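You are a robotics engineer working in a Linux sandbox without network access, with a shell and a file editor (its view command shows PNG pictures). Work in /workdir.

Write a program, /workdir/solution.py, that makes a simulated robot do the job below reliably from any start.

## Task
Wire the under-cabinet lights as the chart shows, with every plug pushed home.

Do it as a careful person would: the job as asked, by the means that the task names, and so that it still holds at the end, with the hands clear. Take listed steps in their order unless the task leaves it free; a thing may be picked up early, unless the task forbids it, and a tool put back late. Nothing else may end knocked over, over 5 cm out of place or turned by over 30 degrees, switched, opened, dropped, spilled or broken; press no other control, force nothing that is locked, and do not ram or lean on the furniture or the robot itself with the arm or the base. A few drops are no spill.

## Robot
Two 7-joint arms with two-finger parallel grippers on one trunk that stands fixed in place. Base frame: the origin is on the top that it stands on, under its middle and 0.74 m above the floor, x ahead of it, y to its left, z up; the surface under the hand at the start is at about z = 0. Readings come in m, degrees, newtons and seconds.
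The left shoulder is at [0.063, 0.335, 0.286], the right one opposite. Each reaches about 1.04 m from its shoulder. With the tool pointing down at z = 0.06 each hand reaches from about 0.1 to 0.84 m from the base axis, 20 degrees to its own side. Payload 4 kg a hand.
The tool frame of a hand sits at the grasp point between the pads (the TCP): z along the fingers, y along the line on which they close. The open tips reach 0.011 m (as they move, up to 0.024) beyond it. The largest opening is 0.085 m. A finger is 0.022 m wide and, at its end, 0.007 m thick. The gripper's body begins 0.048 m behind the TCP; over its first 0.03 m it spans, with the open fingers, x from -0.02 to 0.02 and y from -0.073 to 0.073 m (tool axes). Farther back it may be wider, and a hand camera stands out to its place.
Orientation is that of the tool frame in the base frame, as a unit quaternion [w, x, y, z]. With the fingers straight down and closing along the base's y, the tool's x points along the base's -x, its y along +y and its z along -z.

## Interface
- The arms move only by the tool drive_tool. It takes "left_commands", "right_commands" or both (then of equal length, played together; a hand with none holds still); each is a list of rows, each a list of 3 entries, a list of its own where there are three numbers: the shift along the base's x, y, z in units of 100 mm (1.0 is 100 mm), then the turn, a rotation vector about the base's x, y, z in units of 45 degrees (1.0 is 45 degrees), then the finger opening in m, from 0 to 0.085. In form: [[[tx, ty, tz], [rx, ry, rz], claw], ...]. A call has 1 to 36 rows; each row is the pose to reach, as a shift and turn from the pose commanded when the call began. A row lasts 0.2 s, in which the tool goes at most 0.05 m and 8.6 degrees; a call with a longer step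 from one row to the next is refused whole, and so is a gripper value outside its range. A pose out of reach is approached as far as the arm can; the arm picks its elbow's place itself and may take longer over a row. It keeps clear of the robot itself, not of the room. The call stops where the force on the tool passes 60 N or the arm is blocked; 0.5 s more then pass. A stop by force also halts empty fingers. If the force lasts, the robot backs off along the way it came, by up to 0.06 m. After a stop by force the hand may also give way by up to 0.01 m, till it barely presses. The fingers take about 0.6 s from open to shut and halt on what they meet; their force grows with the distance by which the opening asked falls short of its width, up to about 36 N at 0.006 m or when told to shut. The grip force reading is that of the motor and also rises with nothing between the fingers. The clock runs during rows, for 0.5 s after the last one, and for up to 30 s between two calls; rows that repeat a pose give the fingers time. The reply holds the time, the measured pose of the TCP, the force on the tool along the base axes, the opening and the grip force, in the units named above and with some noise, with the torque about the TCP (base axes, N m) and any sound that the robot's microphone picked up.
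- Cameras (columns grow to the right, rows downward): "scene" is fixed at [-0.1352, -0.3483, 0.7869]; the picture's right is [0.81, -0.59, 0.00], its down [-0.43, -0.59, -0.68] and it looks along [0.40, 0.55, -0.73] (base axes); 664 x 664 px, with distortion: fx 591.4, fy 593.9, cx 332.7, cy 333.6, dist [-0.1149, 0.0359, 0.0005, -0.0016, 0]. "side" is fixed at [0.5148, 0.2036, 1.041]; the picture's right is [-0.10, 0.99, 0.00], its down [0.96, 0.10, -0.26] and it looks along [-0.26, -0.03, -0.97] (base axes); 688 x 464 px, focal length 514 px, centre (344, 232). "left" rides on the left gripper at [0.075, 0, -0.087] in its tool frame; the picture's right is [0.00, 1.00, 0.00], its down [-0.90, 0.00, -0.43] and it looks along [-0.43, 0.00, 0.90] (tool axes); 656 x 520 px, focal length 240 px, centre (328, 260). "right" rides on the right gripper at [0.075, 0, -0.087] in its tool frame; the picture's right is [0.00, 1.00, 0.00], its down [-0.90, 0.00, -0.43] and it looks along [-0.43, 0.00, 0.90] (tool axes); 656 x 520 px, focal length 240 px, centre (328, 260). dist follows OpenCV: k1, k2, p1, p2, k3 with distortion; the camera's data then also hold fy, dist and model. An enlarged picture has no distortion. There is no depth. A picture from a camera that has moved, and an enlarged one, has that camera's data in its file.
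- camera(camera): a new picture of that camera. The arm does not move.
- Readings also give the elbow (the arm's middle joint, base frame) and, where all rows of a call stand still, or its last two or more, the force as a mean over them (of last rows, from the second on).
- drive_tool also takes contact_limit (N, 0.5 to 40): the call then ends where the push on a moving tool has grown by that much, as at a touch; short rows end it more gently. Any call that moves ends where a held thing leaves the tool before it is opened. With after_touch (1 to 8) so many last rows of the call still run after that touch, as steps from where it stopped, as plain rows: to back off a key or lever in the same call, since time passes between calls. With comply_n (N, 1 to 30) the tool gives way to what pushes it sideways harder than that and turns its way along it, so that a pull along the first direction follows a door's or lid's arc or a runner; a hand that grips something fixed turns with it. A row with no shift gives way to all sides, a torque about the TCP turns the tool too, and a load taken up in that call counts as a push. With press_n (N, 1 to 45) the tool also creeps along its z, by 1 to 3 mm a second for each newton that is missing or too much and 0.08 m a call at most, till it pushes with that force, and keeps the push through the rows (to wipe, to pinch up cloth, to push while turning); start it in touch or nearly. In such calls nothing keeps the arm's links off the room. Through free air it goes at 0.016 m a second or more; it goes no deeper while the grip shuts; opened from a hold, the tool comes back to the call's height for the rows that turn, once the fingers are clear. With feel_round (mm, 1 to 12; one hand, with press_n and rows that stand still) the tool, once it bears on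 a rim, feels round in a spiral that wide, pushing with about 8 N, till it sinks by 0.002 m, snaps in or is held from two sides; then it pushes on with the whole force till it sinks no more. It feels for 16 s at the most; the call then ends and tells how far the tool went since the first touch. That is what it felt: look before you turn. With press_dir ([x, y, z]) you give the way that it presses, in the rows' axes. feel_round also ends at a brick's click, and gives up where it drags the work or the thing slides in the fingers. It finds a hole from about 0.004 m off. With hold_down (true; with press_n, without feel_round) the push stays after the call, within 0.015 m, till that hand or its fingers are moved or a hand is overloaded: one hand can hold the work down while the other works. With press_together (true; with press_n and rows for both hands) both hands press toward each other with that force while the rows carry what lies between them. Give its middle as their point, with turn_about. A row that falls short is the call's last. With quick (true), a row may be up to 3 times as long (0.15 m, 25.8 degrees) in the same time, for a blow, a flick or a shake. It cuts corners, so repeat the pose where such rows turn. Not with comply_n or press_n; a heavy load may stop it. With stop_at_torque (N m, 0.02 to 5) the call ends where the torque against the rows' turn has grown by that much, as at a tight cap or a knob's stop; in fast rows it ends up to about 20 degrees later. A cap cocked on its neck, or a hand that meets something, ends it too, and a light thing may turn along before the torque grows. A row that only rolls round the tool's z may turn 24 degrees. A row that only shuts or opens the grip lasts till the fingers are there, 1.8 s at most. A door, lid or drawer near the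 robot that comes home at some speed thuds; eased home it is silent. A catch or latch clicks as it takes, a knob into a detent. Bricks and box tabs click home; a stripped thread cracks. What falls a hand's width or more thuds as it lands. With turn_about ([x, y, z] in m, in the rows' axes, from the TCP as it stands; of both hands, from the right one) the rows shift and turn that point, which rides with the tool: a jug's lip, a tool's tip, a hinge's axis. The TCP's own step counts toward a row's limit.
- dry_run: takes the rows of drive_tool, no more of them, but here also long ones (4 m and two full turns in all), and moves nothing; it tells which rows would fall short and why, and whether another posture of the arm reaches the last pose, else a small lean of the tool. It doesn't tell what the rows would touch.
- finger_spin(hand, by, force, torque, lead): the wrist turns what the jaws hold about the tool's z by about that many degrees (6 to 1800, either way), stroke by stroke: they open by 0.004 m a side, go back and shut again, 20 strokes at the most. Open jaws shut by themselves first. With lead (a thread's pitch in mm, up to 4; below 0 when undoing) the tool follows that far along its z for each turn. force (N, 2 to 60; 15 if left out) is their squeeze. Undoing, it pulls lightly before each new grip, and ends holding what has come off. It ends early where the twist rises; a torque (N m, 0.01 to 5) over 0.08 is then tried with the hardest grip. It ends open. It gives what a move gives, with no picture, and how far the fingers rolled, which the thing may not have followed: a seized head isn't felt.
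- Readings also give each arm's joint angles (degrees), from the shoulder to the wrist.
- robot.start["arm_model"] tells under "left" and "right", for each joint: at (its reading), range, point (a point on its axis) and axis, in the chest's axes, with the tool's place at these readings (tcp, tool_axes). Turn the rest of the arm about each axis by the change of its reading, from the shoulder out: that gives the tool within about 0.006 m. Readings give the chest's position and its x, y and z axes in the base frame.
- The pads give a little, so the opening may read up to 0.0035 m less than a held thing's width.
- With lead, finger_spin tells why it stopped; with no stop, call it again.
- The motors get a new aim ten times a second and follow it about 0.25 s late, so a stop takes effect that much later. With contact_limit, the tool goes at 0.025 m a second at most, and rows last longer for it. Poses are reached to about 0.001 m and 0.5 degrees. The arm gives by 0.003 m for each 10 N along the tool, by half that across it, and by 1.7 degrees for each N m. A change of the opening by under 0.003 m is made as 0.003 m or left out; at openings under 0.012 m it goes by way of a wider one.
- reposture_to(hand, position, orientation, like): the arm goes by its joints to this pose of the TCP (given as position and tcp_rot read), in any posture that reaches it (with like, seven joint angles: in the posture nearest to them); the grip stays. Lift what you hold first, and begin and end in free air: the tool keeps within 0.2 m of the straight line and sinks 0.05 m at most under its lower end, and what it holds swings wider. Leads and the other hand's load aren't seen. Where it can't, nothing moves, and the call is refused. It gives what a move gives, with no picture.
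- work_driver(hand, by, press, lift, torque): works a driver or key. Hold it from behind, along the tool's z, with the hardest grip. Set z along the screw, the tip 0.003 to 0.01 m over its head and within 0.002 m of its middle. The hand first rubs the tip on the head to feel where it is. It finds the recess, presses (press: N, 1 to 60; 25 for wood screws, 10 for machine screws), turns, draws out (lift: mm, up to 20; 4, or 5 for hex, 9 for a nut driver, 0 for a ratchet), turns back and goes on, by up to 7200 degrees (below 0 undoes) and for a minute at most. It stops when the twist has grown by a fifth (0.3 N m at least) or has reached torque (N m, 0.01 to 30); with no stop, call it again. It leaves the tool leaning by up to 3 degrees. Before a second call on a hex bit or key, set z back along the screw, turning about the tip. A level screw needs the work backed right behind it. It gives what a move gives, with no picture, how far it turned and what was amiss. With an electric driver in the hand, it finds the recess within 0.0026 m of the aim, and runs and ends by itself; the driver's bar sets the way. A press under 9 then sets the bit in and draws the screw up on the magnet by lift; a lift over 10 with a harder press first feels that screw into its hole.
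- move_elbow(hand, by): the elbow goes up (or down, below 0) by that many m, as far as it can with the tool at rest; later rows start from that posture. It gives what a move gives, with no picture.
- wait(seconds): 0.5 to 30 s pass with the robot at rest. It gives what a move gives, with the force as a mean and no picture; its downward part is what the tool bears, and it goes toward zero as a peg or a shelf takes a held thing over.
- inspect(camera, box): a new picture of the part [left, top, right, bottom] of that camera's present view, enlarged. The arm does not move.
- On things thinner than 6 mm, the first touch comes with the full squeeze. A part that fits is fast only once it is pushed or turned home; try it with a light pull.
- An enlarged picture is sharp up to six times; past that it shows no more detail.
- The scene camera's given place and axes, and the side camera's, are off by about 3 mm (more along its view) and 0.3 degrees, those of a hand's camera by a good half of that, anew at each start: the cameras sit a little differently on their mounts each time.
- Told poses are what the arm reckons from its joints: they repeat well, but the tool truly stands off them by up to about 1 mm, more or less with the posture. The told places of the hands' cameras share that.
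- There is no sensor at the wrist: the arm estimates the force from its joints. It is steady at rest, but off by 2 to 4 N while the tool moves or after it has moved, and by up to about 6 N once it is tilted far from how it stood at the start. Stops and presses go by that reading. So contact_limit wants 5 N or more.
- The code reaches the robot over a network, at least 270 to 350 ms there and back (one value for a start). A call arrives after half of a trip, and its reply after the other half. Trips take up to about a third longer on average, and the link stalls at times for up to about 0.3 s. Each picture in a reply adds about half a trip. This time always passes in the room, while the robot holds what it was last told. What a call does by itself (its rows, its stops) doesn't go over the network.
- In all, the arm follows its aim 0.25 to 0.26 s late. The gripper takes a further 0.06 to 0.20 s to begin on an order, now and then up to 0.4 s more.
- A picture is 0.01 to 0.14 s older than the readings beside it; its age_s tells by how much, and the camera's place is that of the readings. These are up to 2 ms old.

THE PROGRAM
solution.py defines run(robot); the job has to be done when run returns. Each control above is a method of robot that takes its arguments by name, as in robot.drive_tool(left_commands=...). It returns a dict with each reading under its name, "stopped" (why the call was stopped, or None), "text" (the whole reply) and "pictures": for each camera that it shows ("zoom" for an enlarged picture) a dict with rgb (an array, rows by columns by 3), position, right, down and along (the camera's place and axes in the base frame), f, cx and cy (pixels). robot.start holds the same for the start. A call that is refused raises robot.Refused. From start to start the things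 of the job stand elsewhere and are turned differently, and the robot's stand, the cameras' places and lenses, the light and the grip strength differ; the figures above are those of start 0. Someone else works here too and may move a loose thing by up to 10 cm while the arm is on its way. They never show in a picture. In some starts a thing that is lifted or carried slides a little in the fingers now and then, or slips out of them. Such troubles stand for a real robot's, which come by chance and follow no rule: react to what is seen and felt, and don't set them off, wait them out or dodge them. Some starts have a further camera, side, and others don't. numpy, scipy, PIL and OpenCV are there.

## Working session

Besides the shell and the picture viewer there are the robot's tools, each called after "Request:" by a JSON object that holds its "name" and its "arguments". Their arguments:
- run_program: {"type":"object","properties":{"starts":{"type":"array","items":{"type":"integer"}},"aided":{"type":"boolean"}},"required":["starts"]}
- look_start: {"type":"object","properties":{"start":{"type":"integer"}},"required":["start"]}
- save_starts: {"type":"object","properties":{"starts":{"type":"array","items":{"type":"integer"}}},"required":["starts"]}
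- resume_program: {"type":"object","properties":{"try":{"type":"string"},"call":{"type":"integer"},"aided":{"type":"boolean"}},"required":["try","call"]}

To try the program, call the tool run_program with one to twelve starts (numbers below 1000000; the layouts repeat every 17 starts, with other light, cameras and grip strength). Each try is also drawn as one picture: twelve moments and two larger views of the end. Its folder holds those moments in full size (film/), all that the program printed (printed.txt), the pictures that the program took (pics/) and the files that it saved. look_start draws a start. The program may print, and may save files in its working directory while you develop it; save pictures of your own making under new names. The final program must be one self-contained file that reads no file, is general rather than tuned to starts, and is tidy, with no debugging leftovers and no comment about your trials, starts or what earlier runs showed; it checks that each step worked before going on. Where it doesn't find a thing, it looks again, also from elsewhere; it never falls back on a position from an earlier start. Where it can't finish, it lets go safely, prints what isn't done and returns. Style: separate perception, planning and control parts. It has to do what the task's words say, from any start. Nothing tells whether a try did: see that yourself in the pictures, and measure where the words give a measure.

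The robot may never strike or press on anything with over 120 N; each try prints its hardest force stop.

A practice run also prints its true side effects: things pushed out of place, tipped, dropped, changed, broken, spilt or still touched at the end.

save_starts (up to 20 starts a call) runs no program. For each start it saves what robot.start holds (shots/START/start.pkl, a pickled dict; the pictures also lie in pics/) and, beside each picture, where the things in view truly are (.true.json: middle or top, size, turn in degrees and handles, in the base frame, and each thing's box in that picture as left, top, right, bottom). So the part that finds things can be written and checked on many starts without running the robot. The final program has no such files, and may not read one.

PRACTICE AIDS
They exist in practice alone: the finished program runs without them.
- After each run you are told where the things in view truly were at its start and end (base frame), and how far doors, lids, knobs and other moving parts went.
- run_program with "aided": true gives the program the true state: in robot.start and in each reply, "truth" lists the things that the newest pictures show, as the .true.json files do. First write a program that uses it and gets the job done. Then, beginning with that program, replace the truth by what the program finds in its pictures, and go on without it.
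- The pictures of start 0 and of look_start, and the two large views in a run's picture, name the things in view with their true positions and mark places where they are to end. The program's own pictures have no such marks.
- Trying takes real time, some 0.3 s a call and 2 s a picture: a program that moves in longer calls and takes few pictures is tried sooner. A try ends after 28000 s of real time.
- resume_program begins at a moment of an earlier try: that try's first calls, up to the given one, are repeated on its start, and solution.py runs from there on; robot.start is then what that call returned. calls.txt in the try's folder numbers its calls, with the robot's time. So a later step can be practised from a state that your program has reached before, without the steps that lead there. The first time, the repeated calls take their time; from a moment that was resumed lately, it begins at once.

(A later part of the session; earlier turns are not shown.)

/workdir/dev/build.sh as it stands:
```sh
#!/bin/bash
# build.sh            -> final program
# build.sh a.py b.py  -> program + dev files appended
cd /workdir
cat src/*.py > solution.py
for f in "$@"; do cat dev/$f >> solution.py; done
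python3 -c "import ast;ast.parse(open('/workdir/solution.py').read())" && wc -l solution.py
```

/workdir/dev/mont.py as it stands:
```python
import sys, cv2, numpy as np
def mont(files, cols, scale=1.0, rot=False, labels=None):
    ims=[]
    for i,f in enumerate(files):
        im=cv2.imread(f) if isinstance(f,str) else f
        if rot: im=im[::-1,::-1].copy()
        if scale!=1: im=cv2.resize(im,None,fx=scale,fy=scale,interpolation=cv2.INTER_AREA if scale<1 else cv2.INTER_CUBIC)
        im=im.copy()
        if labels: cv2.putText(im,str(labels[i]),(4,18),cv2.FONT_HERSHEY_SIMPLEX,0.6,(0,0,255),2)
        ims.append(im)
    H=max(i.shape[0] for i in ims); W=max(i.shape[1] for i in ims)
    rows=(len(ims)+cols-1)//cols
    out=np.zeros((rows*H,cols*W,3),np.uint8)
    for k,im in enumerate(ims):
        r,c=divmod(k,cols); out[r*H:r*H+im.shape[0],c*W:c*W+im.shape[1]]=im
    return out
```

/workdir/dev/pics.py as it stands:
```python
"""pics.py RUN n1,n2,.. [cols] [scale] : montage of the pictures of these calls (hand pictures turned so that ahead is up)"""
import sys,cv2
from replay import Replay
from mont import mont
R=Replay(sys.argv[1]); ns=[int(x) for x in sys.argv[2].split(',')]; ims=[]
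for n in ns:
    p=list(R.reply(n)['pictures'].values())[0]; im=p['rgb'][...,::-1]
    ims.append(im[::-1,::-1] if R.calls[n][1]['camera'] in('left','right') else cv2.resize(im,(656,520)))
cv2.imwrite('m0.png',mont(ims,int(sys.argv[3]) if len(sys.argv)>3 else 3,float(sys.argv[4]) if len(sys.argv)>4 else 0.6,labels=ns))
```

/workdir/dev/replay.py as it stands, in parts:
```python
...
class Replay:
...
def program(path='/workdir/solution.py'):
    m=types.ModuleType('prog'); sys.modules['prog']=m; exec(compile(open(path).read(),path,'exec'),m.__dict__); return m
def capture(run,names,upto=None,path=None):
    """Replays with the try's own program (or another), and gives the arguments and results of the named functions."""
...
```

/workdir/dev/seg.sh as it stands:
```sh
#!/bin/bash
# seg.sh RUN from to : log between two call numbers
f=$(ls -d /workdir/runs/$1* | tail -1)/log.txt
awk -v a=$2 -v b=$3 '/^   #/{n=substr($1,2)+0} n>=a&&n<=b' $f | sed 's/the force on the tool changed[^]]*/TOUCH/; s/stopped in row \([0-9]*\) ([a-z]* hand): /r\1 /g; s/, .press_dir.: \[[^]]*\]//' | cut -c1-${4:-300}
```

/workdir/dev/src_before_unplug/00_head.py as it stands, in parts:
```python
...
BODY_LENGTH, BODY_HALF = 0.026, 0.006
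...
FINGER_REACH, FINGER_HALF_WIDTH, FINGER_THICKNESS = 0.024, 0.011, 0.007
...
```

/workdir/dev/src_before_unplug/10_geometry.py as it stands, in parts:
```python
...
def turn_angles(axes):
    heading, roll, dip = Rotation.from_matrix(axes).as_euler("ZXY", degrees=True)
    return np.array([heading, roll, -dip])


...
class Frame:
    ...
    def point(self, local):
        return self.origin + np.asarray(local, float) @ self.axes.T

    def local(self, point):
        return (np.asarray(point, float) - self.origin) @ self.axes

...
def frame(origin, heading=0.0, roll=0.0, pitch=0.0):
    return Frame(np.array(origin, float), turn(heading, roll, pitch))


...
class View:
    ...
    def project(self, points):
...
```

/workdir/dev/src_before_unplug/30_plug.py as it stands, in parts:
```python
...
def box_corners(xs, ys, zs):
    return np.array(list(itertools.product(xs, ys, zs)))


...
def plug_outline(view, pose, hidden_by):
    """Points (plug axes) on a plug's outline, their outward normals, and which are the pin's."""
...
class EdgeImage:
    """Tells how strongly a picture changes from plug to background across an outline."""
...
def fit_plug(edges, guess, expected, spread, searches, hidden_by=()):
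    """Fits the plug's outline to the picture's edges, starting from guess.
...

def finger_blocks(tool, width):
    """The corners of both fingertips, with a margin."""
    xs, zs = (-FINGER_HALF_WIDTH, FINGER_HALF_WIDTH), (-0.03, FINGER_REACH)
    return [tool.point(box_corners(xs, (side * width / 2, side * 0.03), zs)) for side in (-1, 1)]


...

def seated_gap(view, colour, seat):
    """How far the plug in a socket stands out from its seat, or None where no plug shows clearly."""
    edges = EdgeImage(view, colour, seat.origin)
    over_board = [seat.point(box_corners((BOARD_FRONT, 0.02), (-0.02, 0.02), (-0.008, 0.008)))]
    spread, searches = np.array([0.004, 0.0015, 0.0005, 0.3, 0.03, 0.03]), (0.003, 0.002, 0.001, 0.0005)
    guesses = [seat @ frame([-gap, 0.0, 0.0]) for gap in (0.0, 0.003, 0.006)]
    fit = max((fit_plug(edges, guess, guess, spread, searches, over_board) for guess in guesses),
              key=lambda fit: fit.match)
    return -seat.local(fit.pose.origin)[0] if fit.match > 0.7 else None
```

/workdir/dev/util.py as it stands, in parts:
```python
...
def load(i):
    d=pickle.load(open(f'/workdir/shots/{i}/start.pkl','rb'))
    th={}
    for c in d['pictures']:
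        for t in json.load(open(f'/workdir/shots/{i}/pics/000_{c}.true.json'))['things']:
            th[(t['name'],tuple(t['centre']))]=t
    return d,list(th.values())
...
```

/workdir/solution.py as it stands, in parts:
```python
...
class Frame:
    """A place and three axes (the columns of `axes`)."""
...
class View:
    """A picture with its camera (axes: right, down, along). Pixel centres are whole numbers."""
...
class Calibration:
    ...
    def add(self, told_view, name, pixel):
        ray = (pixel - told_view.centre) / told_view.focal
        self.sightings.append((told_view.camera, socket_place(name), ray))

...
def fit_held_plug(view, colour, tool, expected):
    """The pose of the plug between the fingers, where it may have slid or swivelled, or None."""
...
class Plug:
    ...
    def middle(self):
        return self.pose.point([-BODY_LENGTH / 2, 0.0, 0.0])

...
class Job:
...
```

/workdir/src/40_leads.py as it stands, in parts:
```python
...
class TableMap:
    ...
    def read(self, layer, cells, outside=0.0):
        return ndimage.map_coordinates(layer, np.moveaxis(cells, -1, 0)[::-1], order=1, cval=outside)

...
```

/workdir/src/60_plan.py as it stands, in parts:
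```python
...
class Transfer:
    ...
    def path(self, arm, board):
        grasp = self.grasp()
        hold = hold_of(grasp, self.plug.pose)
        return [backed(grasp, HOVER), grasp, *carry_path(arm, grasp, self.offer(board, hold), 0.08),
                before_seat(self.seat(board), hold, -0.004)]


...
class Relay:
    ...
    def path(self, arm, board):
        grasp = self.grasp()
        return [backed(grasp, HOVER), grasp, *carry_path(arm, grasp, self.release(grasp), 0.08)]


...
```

```bash
cd /workdir && dev/seg.sh 024 80 128 260
```

```text
   #80 t187.2 l 10 {'press_n': 14} [0.3695 0.0666 0.0525] [-0.   0.2 -9.5] F [-14.4, -1.4, 1.0] w 0.012 j7 131.9 ['heard: snap']
enter [0.0s] True at [ 0.8998  0.0837 -0.6208]
   #81 t189.6 l 8 {'press_n': 22, 'comply_n': 3} [0.3696 0.0666 0.0526] [ -0.2   0.4 -10.1] F [-21.6, -1.3, 1.5] w 0.012 j7 132.2 
push_home [0.0s] True
   #82 t191.6 l 6 {'press_n': 3} [0.3693 0.0666 0.0523] [ 0.2  0.1 -8.9] F [-3.2, -0.6, -4.0] w 0.012 j7 131.2 
   #83 t193.6 l 3  [0.3693 0.0666 0.0523] [ 0.2  0.1 -8.9] F [0.0, 0.0, -0.5] w 0.0188 j7 131.2 
   #84 t195.2 l 4  [0.3789 0.0666 0.0987] [ 0.2  0.1 -8.4] F [1.0, -1.1, -2.4] w 0.0188 j7 132.4 
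   #85 t197.7 l 8  [0.2402 0.156  0.3003] [ 0.2 -0.2 -0.2] F [1.4, -1.2, -0.8] w 0.0848 j7 142.4 
   #86 pic21 inspect {'camera': 'left', 'box': [0, 0, 370, 293]}
   #87 pic22 inspect {'camera': 'left', 'box': [286, 0, 656, 293]}
survey [3.6s] y=0.09 b[0.3   0.268]h44>CONTROLLER IN c150 | w[ 0.3   -0.116]h23>3 c147 | w[0.281 0.085]h6>4 c146 | w[ 0.276 -0.065]h23>1 c147 | w[0.287 0.029]h5>2 c146 | w[ 0.322 -0.297]h28>None c70 | w[ 0.295 -0.248]h28>None c70
finger_room [0.0s] b[0.3   0.268]h44 0.002 err [ 1.383  -0.4264  0.0537] dh -0.6
is_touched [0.0s] NOTE b[0.3   0.268]h44
plan_transfer [0.0s] none
plan_tug [0.4s] b[0.3   0.268]h44 left at [0.2359 0.2333 0.0018] h191 pitch 20 open 0.016 shift [-0.0311 -0.1159  0.    ] cost 2.8
   #88 t207.5 l 21  [0.2709 0.2801 0.1445] [149.1  -0.1  15.8] F [0.9, -1.2, 0.7] w 0.0848 j7 4.3 
   #89 t209.8 l 8  [0.2653 0.2393 0.0837] [-168.6    0.3   20.2] F [0.5, -0.9, -0.7] w 0.0848 j7 -19.3 
   #90 pic23 inspect {'camera': 'left', 'box': [262, 198, 393, 302]}
   #91 t212.1 l 5  [0.2504 0.2355 0.0414] [-168.6   -0.3   20. ] F [-0.2, -1.2, -0.8] w 0.0164 j7 -19.9 
   #92 t213.5 l 3  [0.2471 0.2346 0.0313] [-168.7    0.2   20. ] F [-0.6, -1.2, -0.2] w 0.0164 j7 -19.1 
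   #93 t214.8 l 1 {'contact_limit': 6} [0.2469 0.2347 0.026 ] [-168.7    0.2   20. ] F [0.6, -0.6, 1.9] w 0.0164 j7 -19.0 ["r1 TOUCH]
   #94 t216.0 l 2  [0.2469 0.2347 0.0261] [-168.7    0.2   20. ] F [0.3, -0.6, 1.7] w 0.0164 j7 -19.0 
   #95 t217.8 l 3  [0.2469 0.2347 0.026 ] [-168.7    0.2   20. ] F [0.3, -0.7, 1.3] w 0.002 j7 -19.0 
   #96 t224.5 l 5 {'contact_limit': 12} [0.2158 0.1186 0.0317] [-168.7    0.2   20. ] F [0.9, -0.7, -0.1] w 0.002 j7 -34.1 
   #97 t226.4 l 3  [0.2155 0.1182 0.0317] [-168.5    0.2   20. ] F [1.0, -0.4, 0.0] w 0.0188 j7 -34.2 
   #98 t228.1 l 5  [0.2314 0.1219 0.0741] [-168.5    0.2   20. ] F [0.7, 0.1, -2.4] w 0.0188 j7 -34.9 
   #99 t233.2 l 21  [0.2829 0.1742 0.2477] [49.3 -0.2  5.3] F [-1.5, -0.5, -1.7] w 0.0852 j7 87.4 
   #100 t235.6 l 8  [0.2403 0.156  0.2999] [-0.2 -0.2 -0.3] F [2.6, -0.7, -0.1] w 0.0852 j7 141.6 
   #101 pic24 inspect {'camera': 'left', 'box': [0, 0, 370, 293]}
   #102 pic25 inspect {'camera': 'left', 'box': [286, 0, 656, 293]}
survey [3.4s] y=0.09 b[0.261 0.158]h57>CONTROLLER IN c116 | w[ 0.276 -0.065]h24>3 c148 | w[0.287 0.028]h7>4 c147 | w[ 0.3   -0.116]h23>1 c148 | w[0.28  0.085]h6>2 c147 | w[ 0.322 -0.297]h27>None c74 | w[ 0.295 -0.248]h29>None c74
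finger_room [0.0s] b[0.261 0.158]h57 0.002 err [ 0.1785 -1.5576 -0.2007] dh -0.5
finger_room [0.0s] b[0.261 0.158]h57 0.002 err [ 0.1785 -1.5576 -0.2007] dh -0.5
plan_transfer [0.1s] right b[0.261 0.158]h57 -> DIMMER OUT pitch 0 roll 0 seat 0 cost 1.5 sure 116
   #103 t244.1 l 17  [0.2629 0.6293 0.2999] [120.1   0.1   0.2] F [-0.7, -1.2, -1.0] w 0.0852 j7 121.2 
   #104 t250.1 r 21  [0.2592 0.0094 0.1382] [17.  -0.  -1.3] F [-0.4, -1.3, 0.1] w 0.0852 j7 123.3 
   #105 t252.2 r 7  [0.2612 0.1577 0.0863] [56.7 -0.1 -1.2] F [-0.3, -0.8, 1.4] w 0.0852 j7 148.1 
   #106 pic26 inspect {'camera': 'right', 'box': [255, 197, 403, 315]}
finger_room [0.0s] b[0.261 0.158]h57 0.002 err [ 0.6415 -1.82   -0.1641] dh -0.5
   #107 t254.8 r 6  [0.2592 0.1566 0.0461] [56.7  0.2 -0.8] F [0.9, -0.5, 0.5] w 0.0188 j7 147.0 
   #108 t256.6 r 3 {'contact_limit': 9} [0.2606 0.1567 0.0261] [56.2 -0.3 -0.6] F [-0.4, 0.6, -0.3] w 0.0188 j7 145.5 
   #109 t258.2 r 3  [0.2604 0.1568 0.0263] [56.2 -0.1 -0.3] F [-0.2, 0.7, -0.1] w 0.012 j7 145.4 
   #110 t266.9 r 13 {'contact_limit': 12} [0.308  0.251  0.0516] [ 0.2  0.1 -0.1] F [0.7, -0.5, 0.5] w 0.012 j7 104.7 
   #111 pic27 inspect {'camera': 'right', 'box': [216, 242, 438, 418]}
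sight_sockets [0.0s] ['DIMMER OUT'] of ['DIMMER OUT'] miss [0.4044 0.0549]
fit_held_plug [0.2s] match 0.85 0.86 moved [-0.9597 -0.3191  1.6018] [-0.1 -0.  -6.8] err [-0.3401 -0.242   1.7068] dh 0.1 NOTE slid
   #112 t269.1 r 4  [0.3522 0.2505 0.0493] [-0.1  0.1  7. ] F [-0.3, -0.6, 0.6] w 0.012 j7 103.2 
   #113 t270.3 r 2  [0.3531 0.2513 0.0491] [-0.1  0.1  7. ] F [-0.4, -1.3, 0.9] w 0.012 j7 103.3 
   #114 t271.6 r 1 {'contact_limit': 7} [0.3584 0.2508 0.0483] [0.  0.1 7. ] F [2.2, 0.0, -0.2] w 0.012 j7 103.8 ["r1 TOUCH]
   #115 t274.4 r 10 {'press_n': 14} [0.3593 0.2511 0.0487] [ 0.4 -0.5  6.2] F [-14.8, -5.7, 3.0] w 0.012 j7 105.0 
enter [0.0s] True at [-7.0493  0.3678 -0.481 ]
   #116 t277.2 r 10 {'press_n': 24, 'comply_n': 3} [0.3613 0.2508 0.0491] [ 1.  -0.3  5.3] F [-23.8, -3.2, 2.4] w 0.012 j7 106.4 
   #117 t280.6 r 13 {'press_n': 24} [0.3617 0.2509 0.0492] [ 0.7 -0.3  5.3] F [-24.1, -3.0, 1.9] w 0.012 j7 106.1 
   #118 t283.4 r 10 {'press_n': 24, 'comply_n': 3} [0.3617 0.2509 0.0492] [ 0.7 -0.3  5.2] F [-24.0, -2.6, 1.7] w 0.012 j7 106.2 
   #119 t286.8 r 13 {'press_n': 24} [0.3621 0.2507 0.0491] [ 0.8 -0.2  5.2] F [-23.5, -2.7, -0.1] w 0.012 j7 106.3 
   #120 t289.6 r 10 {'press_n': 30, 'comply_n': 3} [0.3655 0.2509 0.0496] [ 0.9 -0.2  4.6] F [-30.2, -3.2, 1.5] w 0.012 j7 107.2 ['heard: snap']
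   #121 t292.5 r 8 {'press_n': 36, 'comply_n': 3} [0.3662 0.2509 0.0501] [ 0.9 -0.1  3.1] F [-0.1, -2.2, -0.7] w 0.012 j7 108.3 ['r8 the arm was blocked; the commanded pose is now the measured one']
push_home [0.0s] True
   #122 t294.1 r 3  [0.3662 0.2509 0.0501] [ 0.9 -0.1  3.1] F [-0.9, -1.5, -0.7] w 0.0188 j7 108.3 
   #123 t295.9 r 5  [0.3636 0.251  0.0948] [ 0.9 -0.1  3.1] F [0.4, -1.1, -0.4] w 0.0188 j7 108.7 
   #124 t298.7 r 10  [0.2412 0.0507 0.3   ] [0.2 0.3 0.1] F [-0.2, 1.2, 1.9] w 0.0852 j7 109.0 
   #125 pic28 inspect {'camera': 'right', 'box': [0, 0, 370, 293]}
   #126 pic29 inspect {'camera': 'right', 'box': [286, 0, 656, 293]}
survey [2.2s] y=-0.01 w[0.287 0.027]h7>3 c146 | w[ 0.301 -0.117]h24>2 c148 | w[ 0.276 -0.066]h24>1 c148 | w[0.28  0.084]h7>0 c146 | w[ 0.323 -0.299]h24>5 c88 | w[ 0.296 -0.25 ]h28>4 c88
finger_room [0.0s] w[0.28  0.084]h7 0.002 err [ 0.5346 -1.1304 -0.1903] dh 0.1
finger_room [0.0s] w[0.287 0.027]h7 0.002 err [ 1.1678 -2.0364 -0.1754] dh -0.5
finger_room [0.0s] w[0.28  0.084]h7 0.002 err [ 0.5346 -1.1304 -0.1903] dh 0.1
finger_room [0.0s] w[0.287 0.027]h7 0.002 err [ 1.1678 -2.0364 -0.1754] dh -0.5
plan_transfer [0.2s] right w[0.28  0.084]h7 -> SINK pitch 0 roll 0 seat 0 cost 0.0 sure 146
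   #127 t304.3 r 8  [0.2801 0.0846 0.0865] [ 6.8 -0.2 -1.7] F [0.5, 0.3, 0.0] w 0.0852 j7 112.4 
   #128 pic30 inspect {'camera': 'right', 'box': [254, 197, 402, 315]}
finger_room [0.0s] w[0.281 0.085]h7 0.002 err [ 1.5193 -0.3779  0.1282] dh -0.3
```

```bash
cd /workdir/dev && python3 pics.py 024_start4087 86,106,111 3 0.8
```

```text
(no output)
```

View /workdir/dev/m0.png

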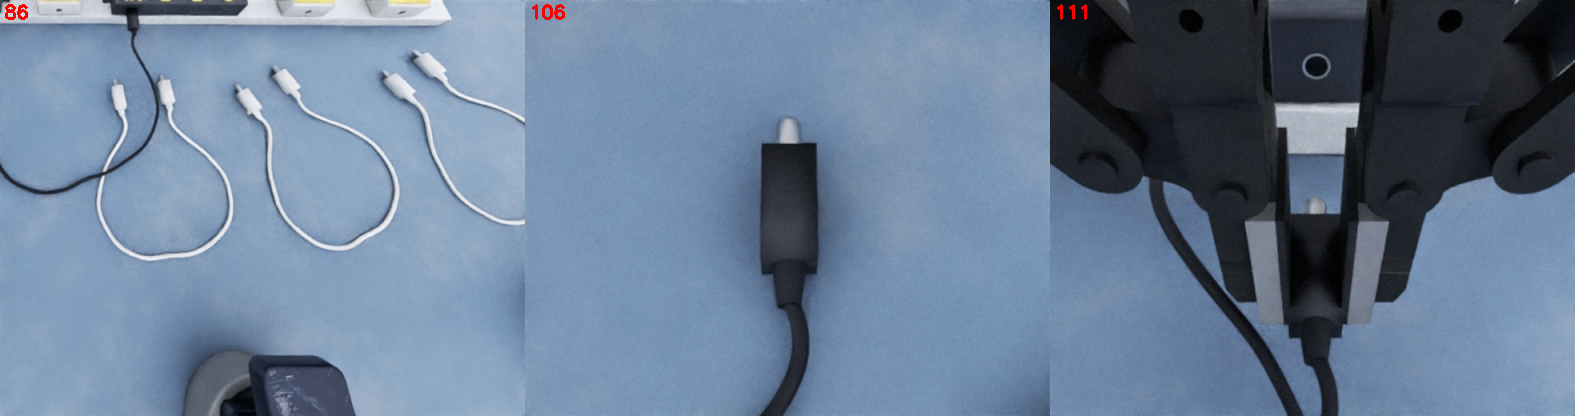

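```bash
cd /workdir && grep -h "fit_held_plug" runs/01[89]*/log.txt runs/02*/log.txt | wc -l; grep "fit_held_plug.*\(slid\|none\)" runs/01[89]*/log.txt runs/02*/log.txt | cut -c1-220; cat dev/replay.py | head -60
```

```text
313
runs/018_start3018/log.txt:fit_held_plug [0.2s] match 0.94 0.83 moved [-2.6558  0.4074  3.3282] [ 0.2  0.1 -9.3] err [-1.7872  0.2141  4.0556] dh 0.2 NOTE slid
runs/018_start3018/log.txt:fit_held_plug [0.2s] match 0.72 0.50 moved [2.0607 0.9424 0.5242] [-0.2 -0.1  1.4] err [ 3.6422  1.1604 -0.2882] dh 1.7 NOTE slid
runs/018_start3020/log.txt:fit_held_plug [0.2s] match 0.93 0.93 moved [ 2.6827 -0.3297  1.3825] [-0.2  0.3 -0.9] err [ 0.4684 -0.4111  1.0691] dh -0.1 NOTE slid
runs/019_start4086/log.txt:fit_held_plug [0.2s] match 0.50 0.86 moved [-0.1834  0.1711  1.4679] [0.4 0.2 4.3] err [ 1.6762 -0.7698 -0.975 ] dh 0.2 NOTE slid
runs/019_start4092/log.txt:fit_held_plug [0.0s] match 0.96 0.90 moved [-0.8907  0.3698  2.0671] [-0.2  0.1  3.8] err [ 0.9638  0.3803 -0.0074] dh 0.0 NOTE slid
runs/020_start5109/log.txt:fit_held_plug [0.2s] none
runs/023_start5110/log.txt:fit_held_plug [0.0s] match 0.96 0.98 moved [-0.9568 -0.1359  1.9157] [ 0.3 -0.2  4.7] err [-0.1596  0.1929  0.053 ] dh 1.0 NOTE slid
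runs/024_start4087/log.txt:fit_held_plug [0.2s] match 0.85 0.86 moved [-0.9597 -0.3191  1.6018] [-0.1 -0.  -6.8] err [-0.3401 -0.242   1.7068] dh 0.1 NOTE slid
"""replay.py RUN : runs the current solution.py against a recorded try (as long as the calls agree in kind)."""
import sys,glob,pickle,os,types,cv2,numpy as np
class Replay:
    class Refused(Exception): pass
    def __init__(s,run,upto=None):
        s.dir=sorted(glob.glob('/workdir/runs/%s*'%run))[-1]; s.calls=pickle.load(open(s.dir+'/rec.pkl','rb')); s.log_name='/workdir/dev/replay.txt'
        s.files=[f for f in sorted(glob.glob(s.dir+'/pics/*.png'),key=lambda f:int(os.path.basename(f).split('_')[0])) if not os.path.basename(f).startswith('000_')]
        s.start=s.calls[0][2]; s.n=0; s.upto=upto; k=0; s.pic_of={}
        for c,p in s.start['pictures'].items(): p['rgb']=cv2.imread(f'{s.dir}/pics/000_{c}.png')[...,::-1].copy()
        for n,(name,kw,r) in enumerate(s.calls):
            if n and isinstance(r,dict) and r.get('pictures'): s.pic_of[n]=k; k+=1
    def reply(s,n):
        r=s.calls[n][2]
        if n in s.pic_of:
            r=dict(r); r['pictures']={c:dict(p,rgb=cv2.imread(s.files[s.pic_of[n]])[...,::-1].copy()) for c,p in r['pictures'].items()}
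        return r
    def __getattr__(s,name):
        def call(**kw):
            s.n+=1
            if s.n>=len(s.calls) or s.calls[s.n][0]!=name or (s.upto and s.n>s.upto): print('replay ends at',s.n); raise sys.modules['prog'].DevStop()
            if isinstance(s.calls[s.n][2],str): raise s.Refused(s.calls[s.n][2])
            return s.reply(s.n)
        return call
def program(path='/workdir/solution.py'):
    m=types.ModuleType('prog'); sys.modules['prog']=m; exec(compile(open(path).read(),path,'exec'),m.__dict__); return m
def capture(run,names,upto=None,path=None):
    """Replays with the try's own program (or another), and gives the arguments and results of the named functions."""
    R=Replay(run,upto); m=program(path or R.dir+'/solution.py'); got={n:[] for n in names}
    for n in names:
        owner,attr=(getattr(m,n.split('.')[0]),n.split('.')[1]) if '.' in n else (m,n)
        def wrap(f,n=n):
            def g(*a,**k):
                e=[a,None,R.n,m.REC.truth]; got[n].append(e); e[1]=f(*a,**k); return e[1]
            return g
        setattr(owner,attr,wrap(getattr(owner,attr)))
    m.run(R); return got
if __name__=='__main__':
    program().run(Replay(sys.argv[1],int(sys.argv[2]) if len(sys.argv)>2 else None))
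```

```bash
cd /workdir/dev && cat > t_held_dbg.py <<'EOF'
import sys; sys.path.insert(0,'/workdir/dev')
import numpy as np, cv2, replay
run,call=sys.argv[1],int(sys.argv[2])
got=replay.capture(run,['fit_held_plug'],call+1)
m=replay.program()
a,out,n,truth=got['fit_held_plug'][-1]
view,colour,tool,expected=a
edges,hidden=m.EdgeImage(view,colour,expected.origin),m.finger_blocks(tool,2*m.BODY_HALF)
searches=(0.003,0.002,0.001,0.0005)
first=m.fit_plug(edges,expected,expected,np.array([0.003,0.0007,0.001,0.01,0.04,0.01]),searches,hidden)
print(n,'first',first.body_match,first.end_match,expected.local(first.pose.origin)*1000,m.turn_angles(expected.axes.T@first.pose.axes))
ims=[]
for pose in (expected,first.pose,out):
    im=np.ascontiguousarray(view.rgb[...,::-1]); im=np.uint8(255*(im/255)**0.6); S=2
    im=cv2.resize(im,None,fx=S,fy=S)
    pts=m.plug_outline(view,pose,hidden)[0]; px=view.project(pose.point(pts))*S+0.5
    for p in px: cv2.circle(im,tuple(np.int32(np.round(p))),1,(0,0,255),-1)
    c=np.int32(px.mean(axis=0)); ims.append(im[max(c[1]-260,0):c[1]+260,c[0]-160:c[0]+160])
h=min(i.shape[0] for i in ims); cv2.imwrite('m0.png',np.hstack([i[:h] for i in ims]))
EOF
python3 t_held_dbg.py 024_start4087 111
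```

```text
replay ends at 113
replay ends at 114
111 first 0.6896551724137931 0.918918918918919 [ 1.0154 -0.3222  0.2607] [0.0335 0.0163 0.4536]
```

View /workdir/dev/m0.png

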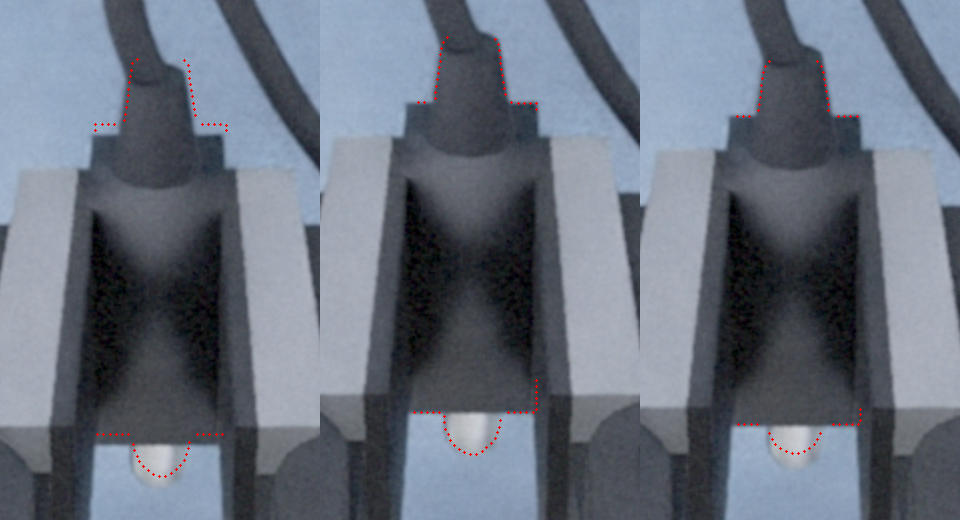

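```bash
cd /workdir/dev && ls; cat > t_held_collect.py <<'EOF'
import sys,pickle,glob,os; sys.path.insert(0,'/workdir/dev')
import numpy as np, cv2, replay
# collects the arguments of fit_held_plug from a recorded try, without planning anything
run=sys.argv[1]
got=replay.capture(run,['fit_held_plug'])
m=sys.modules['prog']; out=[]
for a,res,n,truth in got['fit_held_plug']:
    v,colour,tool,exp=a
    F=lambda f:(f.origin.copy(),f.axes.copy())
    T=[(t['centre'],t['yaw']) for t in (truth or []) if 'plug' in t['name']]
    out.append(dict(run=run,n=n,png=cv2.imencode('.png',v.rgb)[1],cam=F(v.camera),focal=v.focal,centre=v.centre,colour=colour,tool=F(tool),exp=F(exp),res=None if res is None else F(res),truth=T))
os.makedirs('/tmp/held',exist_ok=True); pickle.dump(out,open(f'/tmp/held/{run}.pkl','wb')); print(run,len(out),end='; ')
EOF
ls ../runs | grep -E "^0(18|19|20|23|24)" | timeout 570 xargs -P2 -n1 python3 t_held_collect.py 2>&1 | tail -5
```

```text
a1.png
a2.png
b0.py
b1.py
build.sh
charts.pkl
e1.py
e2.py
e3.py
e4.py
e5.py
explib.py
explib2.py
h2.pkl
hooks.py
joints.py
k0.py
lib.py
lint.py
m0.png
m1.png
m_006_start0_left.png
m_006_start0_right.png
m_006_start8_left.png
m_006_start8_right.png
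m_006_start9_left.png
m_006_start9_right.png
mont.py
pics.py
poses0.pkl
replay.py
replay.txt
sabotage.py
seg.sh
short.py
show.py
spies.py
src_before_unplug
sum.sh
t_arm.py
t_board.py
t_body.py
t_c0.py
t_c1.py
t_c2.py
t_c3.py
t_c4.py
t_c5.py
t_c6.py
t_c7.py
t_con.py
t_crop.py
t_h2.py
t_h3.py
t_held.py
t_held_dbg.py
t_j.py
t_pinch.py
t_pinch2.py
t_pj.py
t_plan.py
t_push.py
t_relay.py
t_replan.py
t_survey.py
t_touch.py
util.py
x_push.py
x_push_l.py
018_start3010 10; 018_start3009 10; 018_start3012 10; 018_start3013 10; 018_start3017 10; 018_start3018 11; 018_start3019 10; 018_start3020 10; 019_start4082 10; 019_start4085 10; 019_start4086 10; 019_start4087 10; 019_start4092 11; 019_start4093 10; 019_start4094 10; 019_start4095 11; 019_start4096 10; 020_start5100 10; 020_start5101 10; 020_start5103 10; 020_start5104 10; 020_start5108 10; 020_start5110 10; 020_start5109 10; 020_start5111 10; 020_start5112 10; 
```

```bash
cd /workdir/dev && for r in 023_start4087 023_start5110 024_start4087 023_start5101; do echo $r; done | timeout 400 xargs -P2 -n1 python3 t_held_collect.py 2>&1 | tail -5; cat > t_held_eval.py <<'EOF'
import sys,pickle,glob; sys.path.insert(0,'/workdir/dev')
import numpy as np, cv2, replay
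m=replay.program(sys.argv[1] if len(sys.argv)>1 else '/workdir/solution.py'); np.set_printoptions(precision=1,suppress=True,linewidth=200)
fits=[]; f0=m.fit_plug
def fp(*a): fits.append(f0(*a)); return fits[-1]
m.fit_plug=fp
errs=[]; wide=0
for f in sorted(glob.glob('/tmp/held/*.pkl')):
    for e in pickle.load(open(f,'rb')):
        F=lambda t:m.Frame(*t)
        v=m.View(cv2.imdecode(e['png'],1),F(e['cam']),e['focal'],e['centre']); exp=F(e['exp']); del fits[:]
        pose=m.fit_held_plug(v,e['colour'],F(e['tool']),exp); wide+=len(fits)>1
        p=pose or exp; err=None
        if e['truth']:
            c=min((np.array(c) for c,_ in e['truth']),key=lambda c:np.linalg.norm(c-p.origin)); err=(p.point([-0.008,0,0])-c)@p.axes*1000; errs.append(err)
        if len(fits)>1 or (err is not None and np.abs(err).max()>2.0):
            b=next((x for x in fits if x.pose is pose),None)
            print(e['run'],e['n'],e['colour'],'first %.2f %.2f'%(fits[0].body_match,fits[0].end_match),'best',b and '%.2f %.2f'%(b.body_match,b.end_match),exp.local(p.origin)*1000,m.turn_angles(exp.axes.T@p.axes),'err',err)
errs=np.array(errs); print(len(errs),'wide',wide,'mean',errs.mean(0).round(2).tolist(),'std',errs.std(0).round(3).tolist())
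EOF
python3 t_held_eval.py
```

```text
Not done for certain: the plug in DIMMER OUT still stood out at the last look.
023_start4087 10; 023_start5110 10; 024_start4087 10; 023_start5101 10; 018_start3013 36 black first 0.73 0.92 best 0.73 0.92 [ 0.7  0.3 -0.2] [-0.3  0.  -0.5] err [ 3.1  1.5 -0.4]
018_start3013 54 black first 0.76 0.94 best 0.76 0.94 [0.3 0.4 0.1] [-0.1 -0.  -0.2] err [ 2.5  1.4 -0.4]
018_start3013 72 black first 0.79 0.97 best 0.79 0.97 [1.1 0.2 0. ] [-0.3 -0.   0.4] err [ 2.5  0.6 -0.2]
018_start3013 89 black first 0.76 0.94 best 0.76 0.94 [ 0.3  0.5 -0. ] [ 0.1  0.1 -0.1] err [3.  0.7 0. ]
018_start3013 107 white first 0.89 0.94 best 0.89 0.94 [0.7 0.5 0.7] [ 0.  -0.1  0.1] err [2.9 1.  0.4]
018_start3013 198 white first 0.97 0.57 best 0.97 0.57 [0.7 0.5 0.4] [-0.1 -0.2  0.3] err [ 2.6 -0.2  0.2]
018_start3017 34 black first 0.68 0.97 best 0.68 0.97 [0.3 0.7 0. ] [0.2 0.  0.4] err [ 1.1  0.3 -0.6]
018_start3017 70 black first 0.70 0.92 best 0.70 0.92 [0.7 0.6 0.2] [-0.3  0.   0.2] err [ 1.2  0.7 -0.3]
018_start3017 87 black first 0.68 0.97 best 0.68 0.97 [0.5 0.9 0.1] [ 0.1 -0.1  0.5] err [1.7 0.6 0.1]
018_start3017 178 white first 0.86 0.60 best 0.86 0.60 [0.1 1.6 0.1] [ 0.6 -0.5  0.1] err [1.3 1.2 0.2]
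018_start3017 198 white first 0.91 0.62 best 0.91 0.62 [-0.1  1.3  0.3] [ 0.1 -0.5  0.3] err [1.2 1.7 0.1]
018_start3018 53 black first 0.59 0.94 best 0.59 0.94 [ 0.5  0.6 -0.4] [-0.  -0.  -0.3] err [ 1.6  0.2 -0.3]
018_start3018 71 black first 0.76 0.94 best 0.76 0.94 [0.7 0.4 0.1] [-0.2  0.   0.8] err [2.1 0.  0.3]
018_start3018 198 white first 0.67 0.97 best 0.67 0.97 [0.2 0.6 0.9] [ 0.3 -0.1  1.7] err [ 2.2 -0.1  0.1]
018_start3018 228 white first 0.65 0.94 best 0.94 0.83 [-2.7  0.4  3.3] [ 0.2  0.1 -9.3] err [-1.8  0.2  4.1]
018_start3018 243 white first 0.85 0.92 best 0.85 0.92 [-0.3  0.3  0.5] [ 0.1 -0.1 -0.6] err [ 2.  -0.3 -0.1]
018_start3018 326 white first 0.72 0.50 best 0.72 0.50 [2.1 0.9 0.5] [-0.2 -0.1  1.4] err [ 3.6  1.2 -0.3]
018_start3019 34 black first 0.51 0.94 best 0.51 0.94 [ 0.4 -0.7 -0. ] [ 0.2  0.  -0.2] err [ 1.1 -0.8  0.2]
018_start3019 191 white first 0.82 0.42 best 0.82 0.42 [ 1.1 -0.6  0.4] [-0.5  0.6  1.1] err [ 2.1 -1.7 -0.7]
018_start3019 237 white first 0.78 0.58 best 0.78 0.58 [ 0.2 -0.4  0.2] [-0.2  0.2  0.3] err [ 1.9  0.  -0.4]
018_start3020 197 white first 0.38 0.31 best 0.93 0.93 [ 2.7 -0.3  1.4] [-0.2  0.3 -0.9] err [ 0.5 -0.4  1.1]
019_start4086 97 black first 0.50 0.86 best 0.50 0.86 [-0.2  0.2  1.5] [0.4 0.2 4.3] err [ 1.7 -0.8 -1. ]
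019_start4086 150 black first 0.95 0.61 best 0.95 0.61 [1. 0. 0.] [-0.1 -0.1 -0.3] err [ 1.8 -1.  -0.9]
019_start4087 93 black first 0.60 0.61 best 0.57 0.85 [1.  0.1 0.4] [ 0.1 -0.   2.2] err [ 2.1  0.5 -0.1]
019_start4092 68 black first 0.66 0.94 best 0.66 0.94 [0.4 0.7 0.2] [0.2 0.  0.6] err [ 1.7  0.7 -0.4]
019_start4094 76 black first 0.67 0.96 best 0.67 0.96 [0.5 0.4 0.5] [0.  0.2 1.3] err [1.1 0.1 0.2]
019_start4094 94 black first 0.67 0.73 best 0.73 0.78 [0.  0.  0.3] [ 0.2 -0.1  1.4] err [ 1.3 -0.2 -0.4]
019_start4094 175 white first 0.83 0.95 best 0.83 0.95 [-1.4  0.5  0.3] [ 0.2 -0.   0.8] err [-0.7  0.3  2.1]
019_start4095 58 black first 0.62 0.92 best 0.62 0.92 [-0.2  0.6  0.2] [-0.3 -0.1  0.3] err [2.5 0.2 0.3]
019_start4095 249 black first 0.57 0.94 best 0.80 0.90 [ 1.9  0.8 -0.5] [-0.1 -0.4  1.7] err [ 2.9  0.7 -1.5]
020_start5100 76 black first 0.58 0.93 best 0.58 0.93 [0.6 0.5 0.1] [-0.3 -0.  -0.6] err None
020_start5100 93 black first 0.72 0.62 best 0.72 0.62 [0.4 0.  0.5] [-0.2 -0.  -0.1] err None
020_start5101 138 white first 0.98 0.67 best 0.98 0.67 [0.3 1.  0.4] [ 0.4 -0.6  0.5] err None
020_start5101 172 white first 0.87 0.57 best 0.80 0.89 [-0.4  0.7  0.5] [-0.1  0.1  0.4] err None
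020_start5103 32 black first 0.69 0.86 best 0.69 0.86 [-0.1 -0.6 -0.4] [ 0.1  0.  -0.4] err None
020_start5103 51 black first 0.67 0.89 best 0.77 0.89 [ 1.1 -0.1 -0.2] [0.  0.  1.3] err None
020_start5104 141 white first 0.67 0.95 best 0.67 0.95 [ 0.3 -0.8  0.8] [-0.2  0.3  1.2] err None
020_start5109 34 black first 0.68 0.97 best 0.68 0.97 [ 0.3 -0.7  0.3] [-0.1  0.1  0.8] err None
020_start5109 53 black first 0.59 0.94 best 0.59 0.94 [-0.2 -0.4  0.4] [-0.3  0.1  0.3] err None
020_start5109 90 black first 0.65 0.97 best 0.65 0.97 [ 0.3 -0.5 -0.1] [-0.3  0.1 -0.3] err None
020_start5109 244 white first 0.66 0.94 best 0.66 0.94 [ 0.2 -0.8  0.6] [-0.2  0.3 -0.6] err None
020_start5109 296 white first 0.62 0.33 best None [0. 0. 0.] [-0.  0. -0.] err None
020_start5110 218 white first 0.89 0.50 best 0.89 0.50 [ 1.3 -0.8  0.4] [-0.1  0.6  1.9] err None
020_start5112 52 black first 0.69 0.96 best 0.69 0.96 [0.4 0.4 0.1] [0.3 0.1 0.6] err None
023_start4087 34 black first 0.68 0.96 best 0.68 0.96 [ 1.  -0.4  0.1] [ 0.2 -0.   0.2] err [ 0.8 -0.6 -0.7]
023_start4087 96 black first 0.57 0.67 best 0.57 0.67 [ 0.9 -0.   0.2] [-0.4  0.  -0.3] err [ 1.7  0.2 -0.6]
023_start5101 89 black first 0.67 0.97 best 0.67 0.97 [0.5 0.6 0.3] [ 0.4 -0.   1.2] err [-0.1 -0.1  0.2]
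023_start5101 144 white first 0.66 0.96 best 0.81 0.98 [-0.1  0.6  0.4] [ 0.5 -0.2  0.6] err [-0.1  0.8  0.8]
023_start5101 202 white first 0.89 0.67 best 0.89 0.67 [0.7 1.  0. ] [ 0.  -0.6 -0.3] err [-0.   0.3 -0. ]
023_start5101 223 white first 0.94 0.69 best 0.94 0.69 [1.1 1.  0.5] [-0.  -0.5  0.2] err [ 0.7  0.8 -0.3]
023_start5110 278 white first 0.74 0.67 best 0.74 0.67 [-0.1  0.5  0.3] [ 0.4 -0.2  0.7] err [ 0.3  0.8 -0.2]
024_start4087 55 black first 0.69 0.96 best 0.69 0.96 [0.  0.3 0.5] [ 0.2 -0.   0.9] err [ 1.1  0.5 -0.4]
024_start4087 111 black first 0.69 0.92 best 0.85 0.86 [-1.  -0.3  1.6] [-0.1 -0.  -6.8] err [-0.3 -0.2  1.7]
024_start4087 133 white first 0.69 0.92 best 0.69 0.92 [ 0.3 -0.6  0.4] [-0.1  0.2  0.1] err [ 1.5 -0.5  0.8]
024_start4087 151 white first 0.54 0.95 best 0.54 0.95 [ 0.3 -0.5  0.6] [0.  0.  0.6] err [ 1.6 -0.9  0.2]
024_start4087 187 white first 0.68 0.91 best 0.74 0.95 [-0.3 -0.5  0.7] [-0.2  0.2 -0.4] err [ 1.1 -0.7  0.6]
213 wide 48 mean [1.06, 0.18, 0.08] std [0.689, 0.581, 0.516]
```

```bash
cd /workdir && python3 - <<'EOF'
p='src/30_plug.py'; s=open(p).read()
old=s[s.index('def finger_blocks'):s.index('def seated_gap')]
new='''def finger_blocks(tool):
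    """The corners of both fingertips as they hold a plug, with a margin."""
    xs, zs = (-FINGER_HALF_WIDTH, FINGER_HALF_WIDTH), (-0.03, FINGER_REACH)
    return [tool.point(box_corners(xs, (side * (BODY_HALF - 0.0008), side * 0.03), zs)) for side in (-1, 1)]


def fit_held_plug(view, colour, tool, expected):
    """The pose of the plug between the fingers, where it may have slid or swivelled, or None."""
    edges, hidden_by = EdgeImage(view, colour, expected.origin), finger_blocks(tool)
    searches = (0.003, 0.002, 0.001, 0.0005)
    best = fit_plug(edges, expected, expected, np.array([0.003, 0.0007, 0.001, 0.01, 0.04, 0.01]), searches, hidden_by)
    if min(best.body_match, best.end_match) < 0.7:
        spread, bar = np.array([0.006, 0.0007, 0.003, 0.01, 0.2, 0.01]), max(best.match + 0.12, 0.68)
        for slide, pitch in itertools.product((0.0, 0.005, -0.005, 0.01, -0.01), (0, 15, -15)):
            guess = expected @ frame([slide - BODY_LENGTH / 2, 0, 0], pitch=pitch) @ frame([BODY_LENGTH / 2, 0, 0])
            fit = fit_plug(edges, guess, expected, spread, searches, hidden_by)
            if fit.match > bar:
                best, bar = fit, fit.match + 0.05
    return best.pose if best.match > 0.55 else None


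'''
open(p,'w').write(s.replace(old,new))
EOF
grep -n finger_blocks src/*.py; dev/build.sh hooks.py spies.py; cd dev; python3 t_held_eval.py
```

```text
src/30_plug.py:144:def finger_blocks(tool):
src/30_plug.py:152:    edges, hidden_by = EdgeImage(view, colour, expected.origin), finger_blocks(tool)
2172 solution.py
018_start3013 36 black first 1.00 0.92 best 1.00 0.92 [ 0.7  0.3 -0.2] [-0.3  0.  -0.6] err [ 3.1  1.5 -0.4]
018_start3013 54 black first 1.00 0.94 best 1.00 0.94 [0.3 0.4 0.1] [-0.1  0.  -0.2] err [ 2.5  1.4 -0.4]
018_start3013 72 black first 1.00 0.97 best 1.00 0.97 [1.1 0.2 0.1] [-0.3  0.   0.4] err [ 2.4  0.6 -0.1]
018_start3013 89 black first 1.00 0.94 best 1.00 0.94 [0.3 0.4 0. ] [ 0.1  0.  -0.1] err [3.  0.7 0.1]
018_start3013 107 white first 1.00 0.94 best 1.00 0.94 [0.7 0.3 0.7] [-0.1 -0.   0. ] err [2.9 0.9 0.4]
018_start3013 142 white first 0.67 0.84 best 0.67 0.84 [-0.4  0.2  0.8] [0.1 0.  0.9] err [ 0.4 -0.   0.4]
018_start3013 198 white first 1.00 0.76 best 1.00 0.76 [0.6 0.3 0.5] [-0.1 -0.   0.9] err [ 2.6 -0.3  0.2]
018_start3017 178 white first 0.67 0.96 best 0.92 0.95 [-0.5  1.   1.2] [ 0.1 -0.  -0.8] err [0.6 0.7 1.5]
018_start3018 71 black first 1.00 0.94 best 1.00 0.94 [0.7 0.4 0.1] [-0.2  0.   0.7] err [2.1 0.  0.3]
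018_start3018 198 white first 1.00 0.97 best 1.00 0.97 [0.2 0.5 0.9] [0.2 0.  1.8] err [ 2.3 -0.2  0.1]
018_start3018 228 white first 1.00 0.94 best 1.00 0.94 [0.7 0.3 0.6] [-0.  -0.   0.1] err [2.1 0.2 0.3]
018_start3018 243 white first 1.00 0.97 best 1.00 0.97 [-0.3  0.3  0.4] [ 0.1 -0.  -0.6] err [ 2.1 -0.3 -0.2]
018_start3018 326 white first 0.32 0.67 best None [0. 0. 0.] [-0.  0. -0.] err [ 1.6  0.2 -0.5]
018_start3019 191 white first 0.93 0.58 best 0.93 0.58 [ 0.4 -0.   0.5] [ 0.1  0.2 -0.5] err [ 1.4 -1.1 -0.3]
018_start3019 237 white first 0.76 0.55 best 0.76 0.55 [ 0.1 -0.2  0.3] [0.1 0.1 0.3] err [ 1.8  0.2 -0.4]
018_start3020 197 white first 0.00 0.34 best 1.00 0.93 [ 2.7 -0.2  1.4] [-0.   0.1 -0.9] err [ 0.4 -0.3  1.1]
019_start4086 97 black first 0.39 0.83 best 0.39 0.83 [-0.2  0.2  1.6] [0.4 0.1 4.1] err [ 1.7 -0.8 -0.8]
019_start4086 150 black first 0.94 0.58 best 0.94 0.58 [ 1. -0. -0.] [-0.2 -0.1 -0.4] err [ 1.8 -1.1 -0.9]
019_start4087 93 black first 0.81 0.61 best 0.81 0.61 [ 0.9 -0.2  0.2] [-0.5 -0.  -0.2] err [2.  0.2 0.1]
019_start4094 175 white first 1.00 0.95 best 1.00 0.95 [-1.3  0.4  0.3] [0.1 0.  1.3] err [-0.7  0.3  2.1]
019_start4095 58 black first 1.00 0.95 best 1.00 0.95 [-0.2  0.5  0.2] [-0.4 -0.   0. ] err [2.5 0.2 0.4]
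019_start4095 249 black first 1.00 0.90 best 1.00 0.90 [1.2 0.6 0.2] [-0.3  0.   0.6] err [ 2.2  0.5 -0.6]
020_start5100 93 black first 0.82 0.60 best 0.82 0.60 [ 0.5 -0.1  0.4] [-0.3 -0.  -0.3] err None
020_start5109 296 white first 0.50 0.33 best 0.48 1.00 [-0.6  0.1  0.5] [-0.1  0.  -0.7] err None
020_start5110 218 white first 1.00 0.58 best 1.00 0.58 [ 0.5 -0.4  0.7] [0.  0.2 0.8] err None
020_start5110 247 white first 0.72 0.58 best 0.72 0.58 [ 0.2 -0.4  0.4] [0.1 0.  0.1] err None
023_start4087 96 black first 0.67 0.57 best 0.67 0.57 [ 0.9 -0.   0.3] [-0.3  0.  -0.1] err [ 1.7  0.3 -0.6]
023_start5110 278 white first 0.70 0.67 best 0.70 0.67 [-0.2  0.2  0.2] [-0.   0.   0.1] err [ 0.2  0.5 -0.2]
213 wide 15 mean [1.05, 0.15, 0.09] std [0.628, 0.536, 0.415]
```

```bash
cd /workdir/dev && cat > t_touch_collect.py <<'EOF'
import sys,pickle,glob,os; sys.path.insert(0,'/workdir/dev')
import numpy as np, cv2, replay
# saves, for every loose plug of every survey of a try, the picture, pose and cord
run=sys.argv[1]
R=replay.Replay(run); m=replay.program(R.dir+'/solution.py'); f=m.Job.survey; out=[]; seen=set()
F=lambda f:(f.origin.copy(),f.axes.copy())
def survey(job,y):
    t=f(job,y); plugs=[]
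    for p in job.loose:
        key=(tuple((p.middle[:2]/0.012).round()),tuple((t.views[0].camera.origin[:2]/0.05).round()),len(job.seated))
        if key in seen: continue
        seen.add(key); plugs.append((p.colour,F(p.pose),p.cord.copy()))
    out.append(dict(run=run,n=R.n,views=[(cv2.imencode('.png',v.rgb)[1],F(v.camera),v.focal,v.centre) for v in t.views],board=F(t.board),pillars=job.pillars,plugs=plugs))
    return t
m.Job.survey=survey; m.run(R); os.makedirs('/tmp/surveys',exist_ok=True); pickle.dump(out,open(f'/tmp/surveys/{run}.pkl','wb')); print(run,len(out),end='; ')
EOF
ls ../runs | grep -E "^0(19|20|23|24)" | grep -v 023_start5101 | timeout 575 xargs -P2 -n1 python3 t_touch_collect.py 2>&1 | tail -5; du -sh /tmp/surveys
```

```text
019_start4082 11; 019_start4085 13; 019_start4087 10; 019_start4086 15; 019_start4092 14; 019_start4093 12; 019_start4094 12; 019_start4095 12; 019_start4096 16; 020_start5100 12; 020_start5101 11; 020_start5103 10; 020_start5104 12; 020_start5108 10; 020_start5110 14; 020_start5109 19; 020_start5111 14; 020_start5112 12; 020_start5115 11; Not done for certain: the plug in DIMMER OUT still stood out at the last look.
023_start4087 10; 023_start5110 17; 024_start4087 11; 238M	/tmp/surveys
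```

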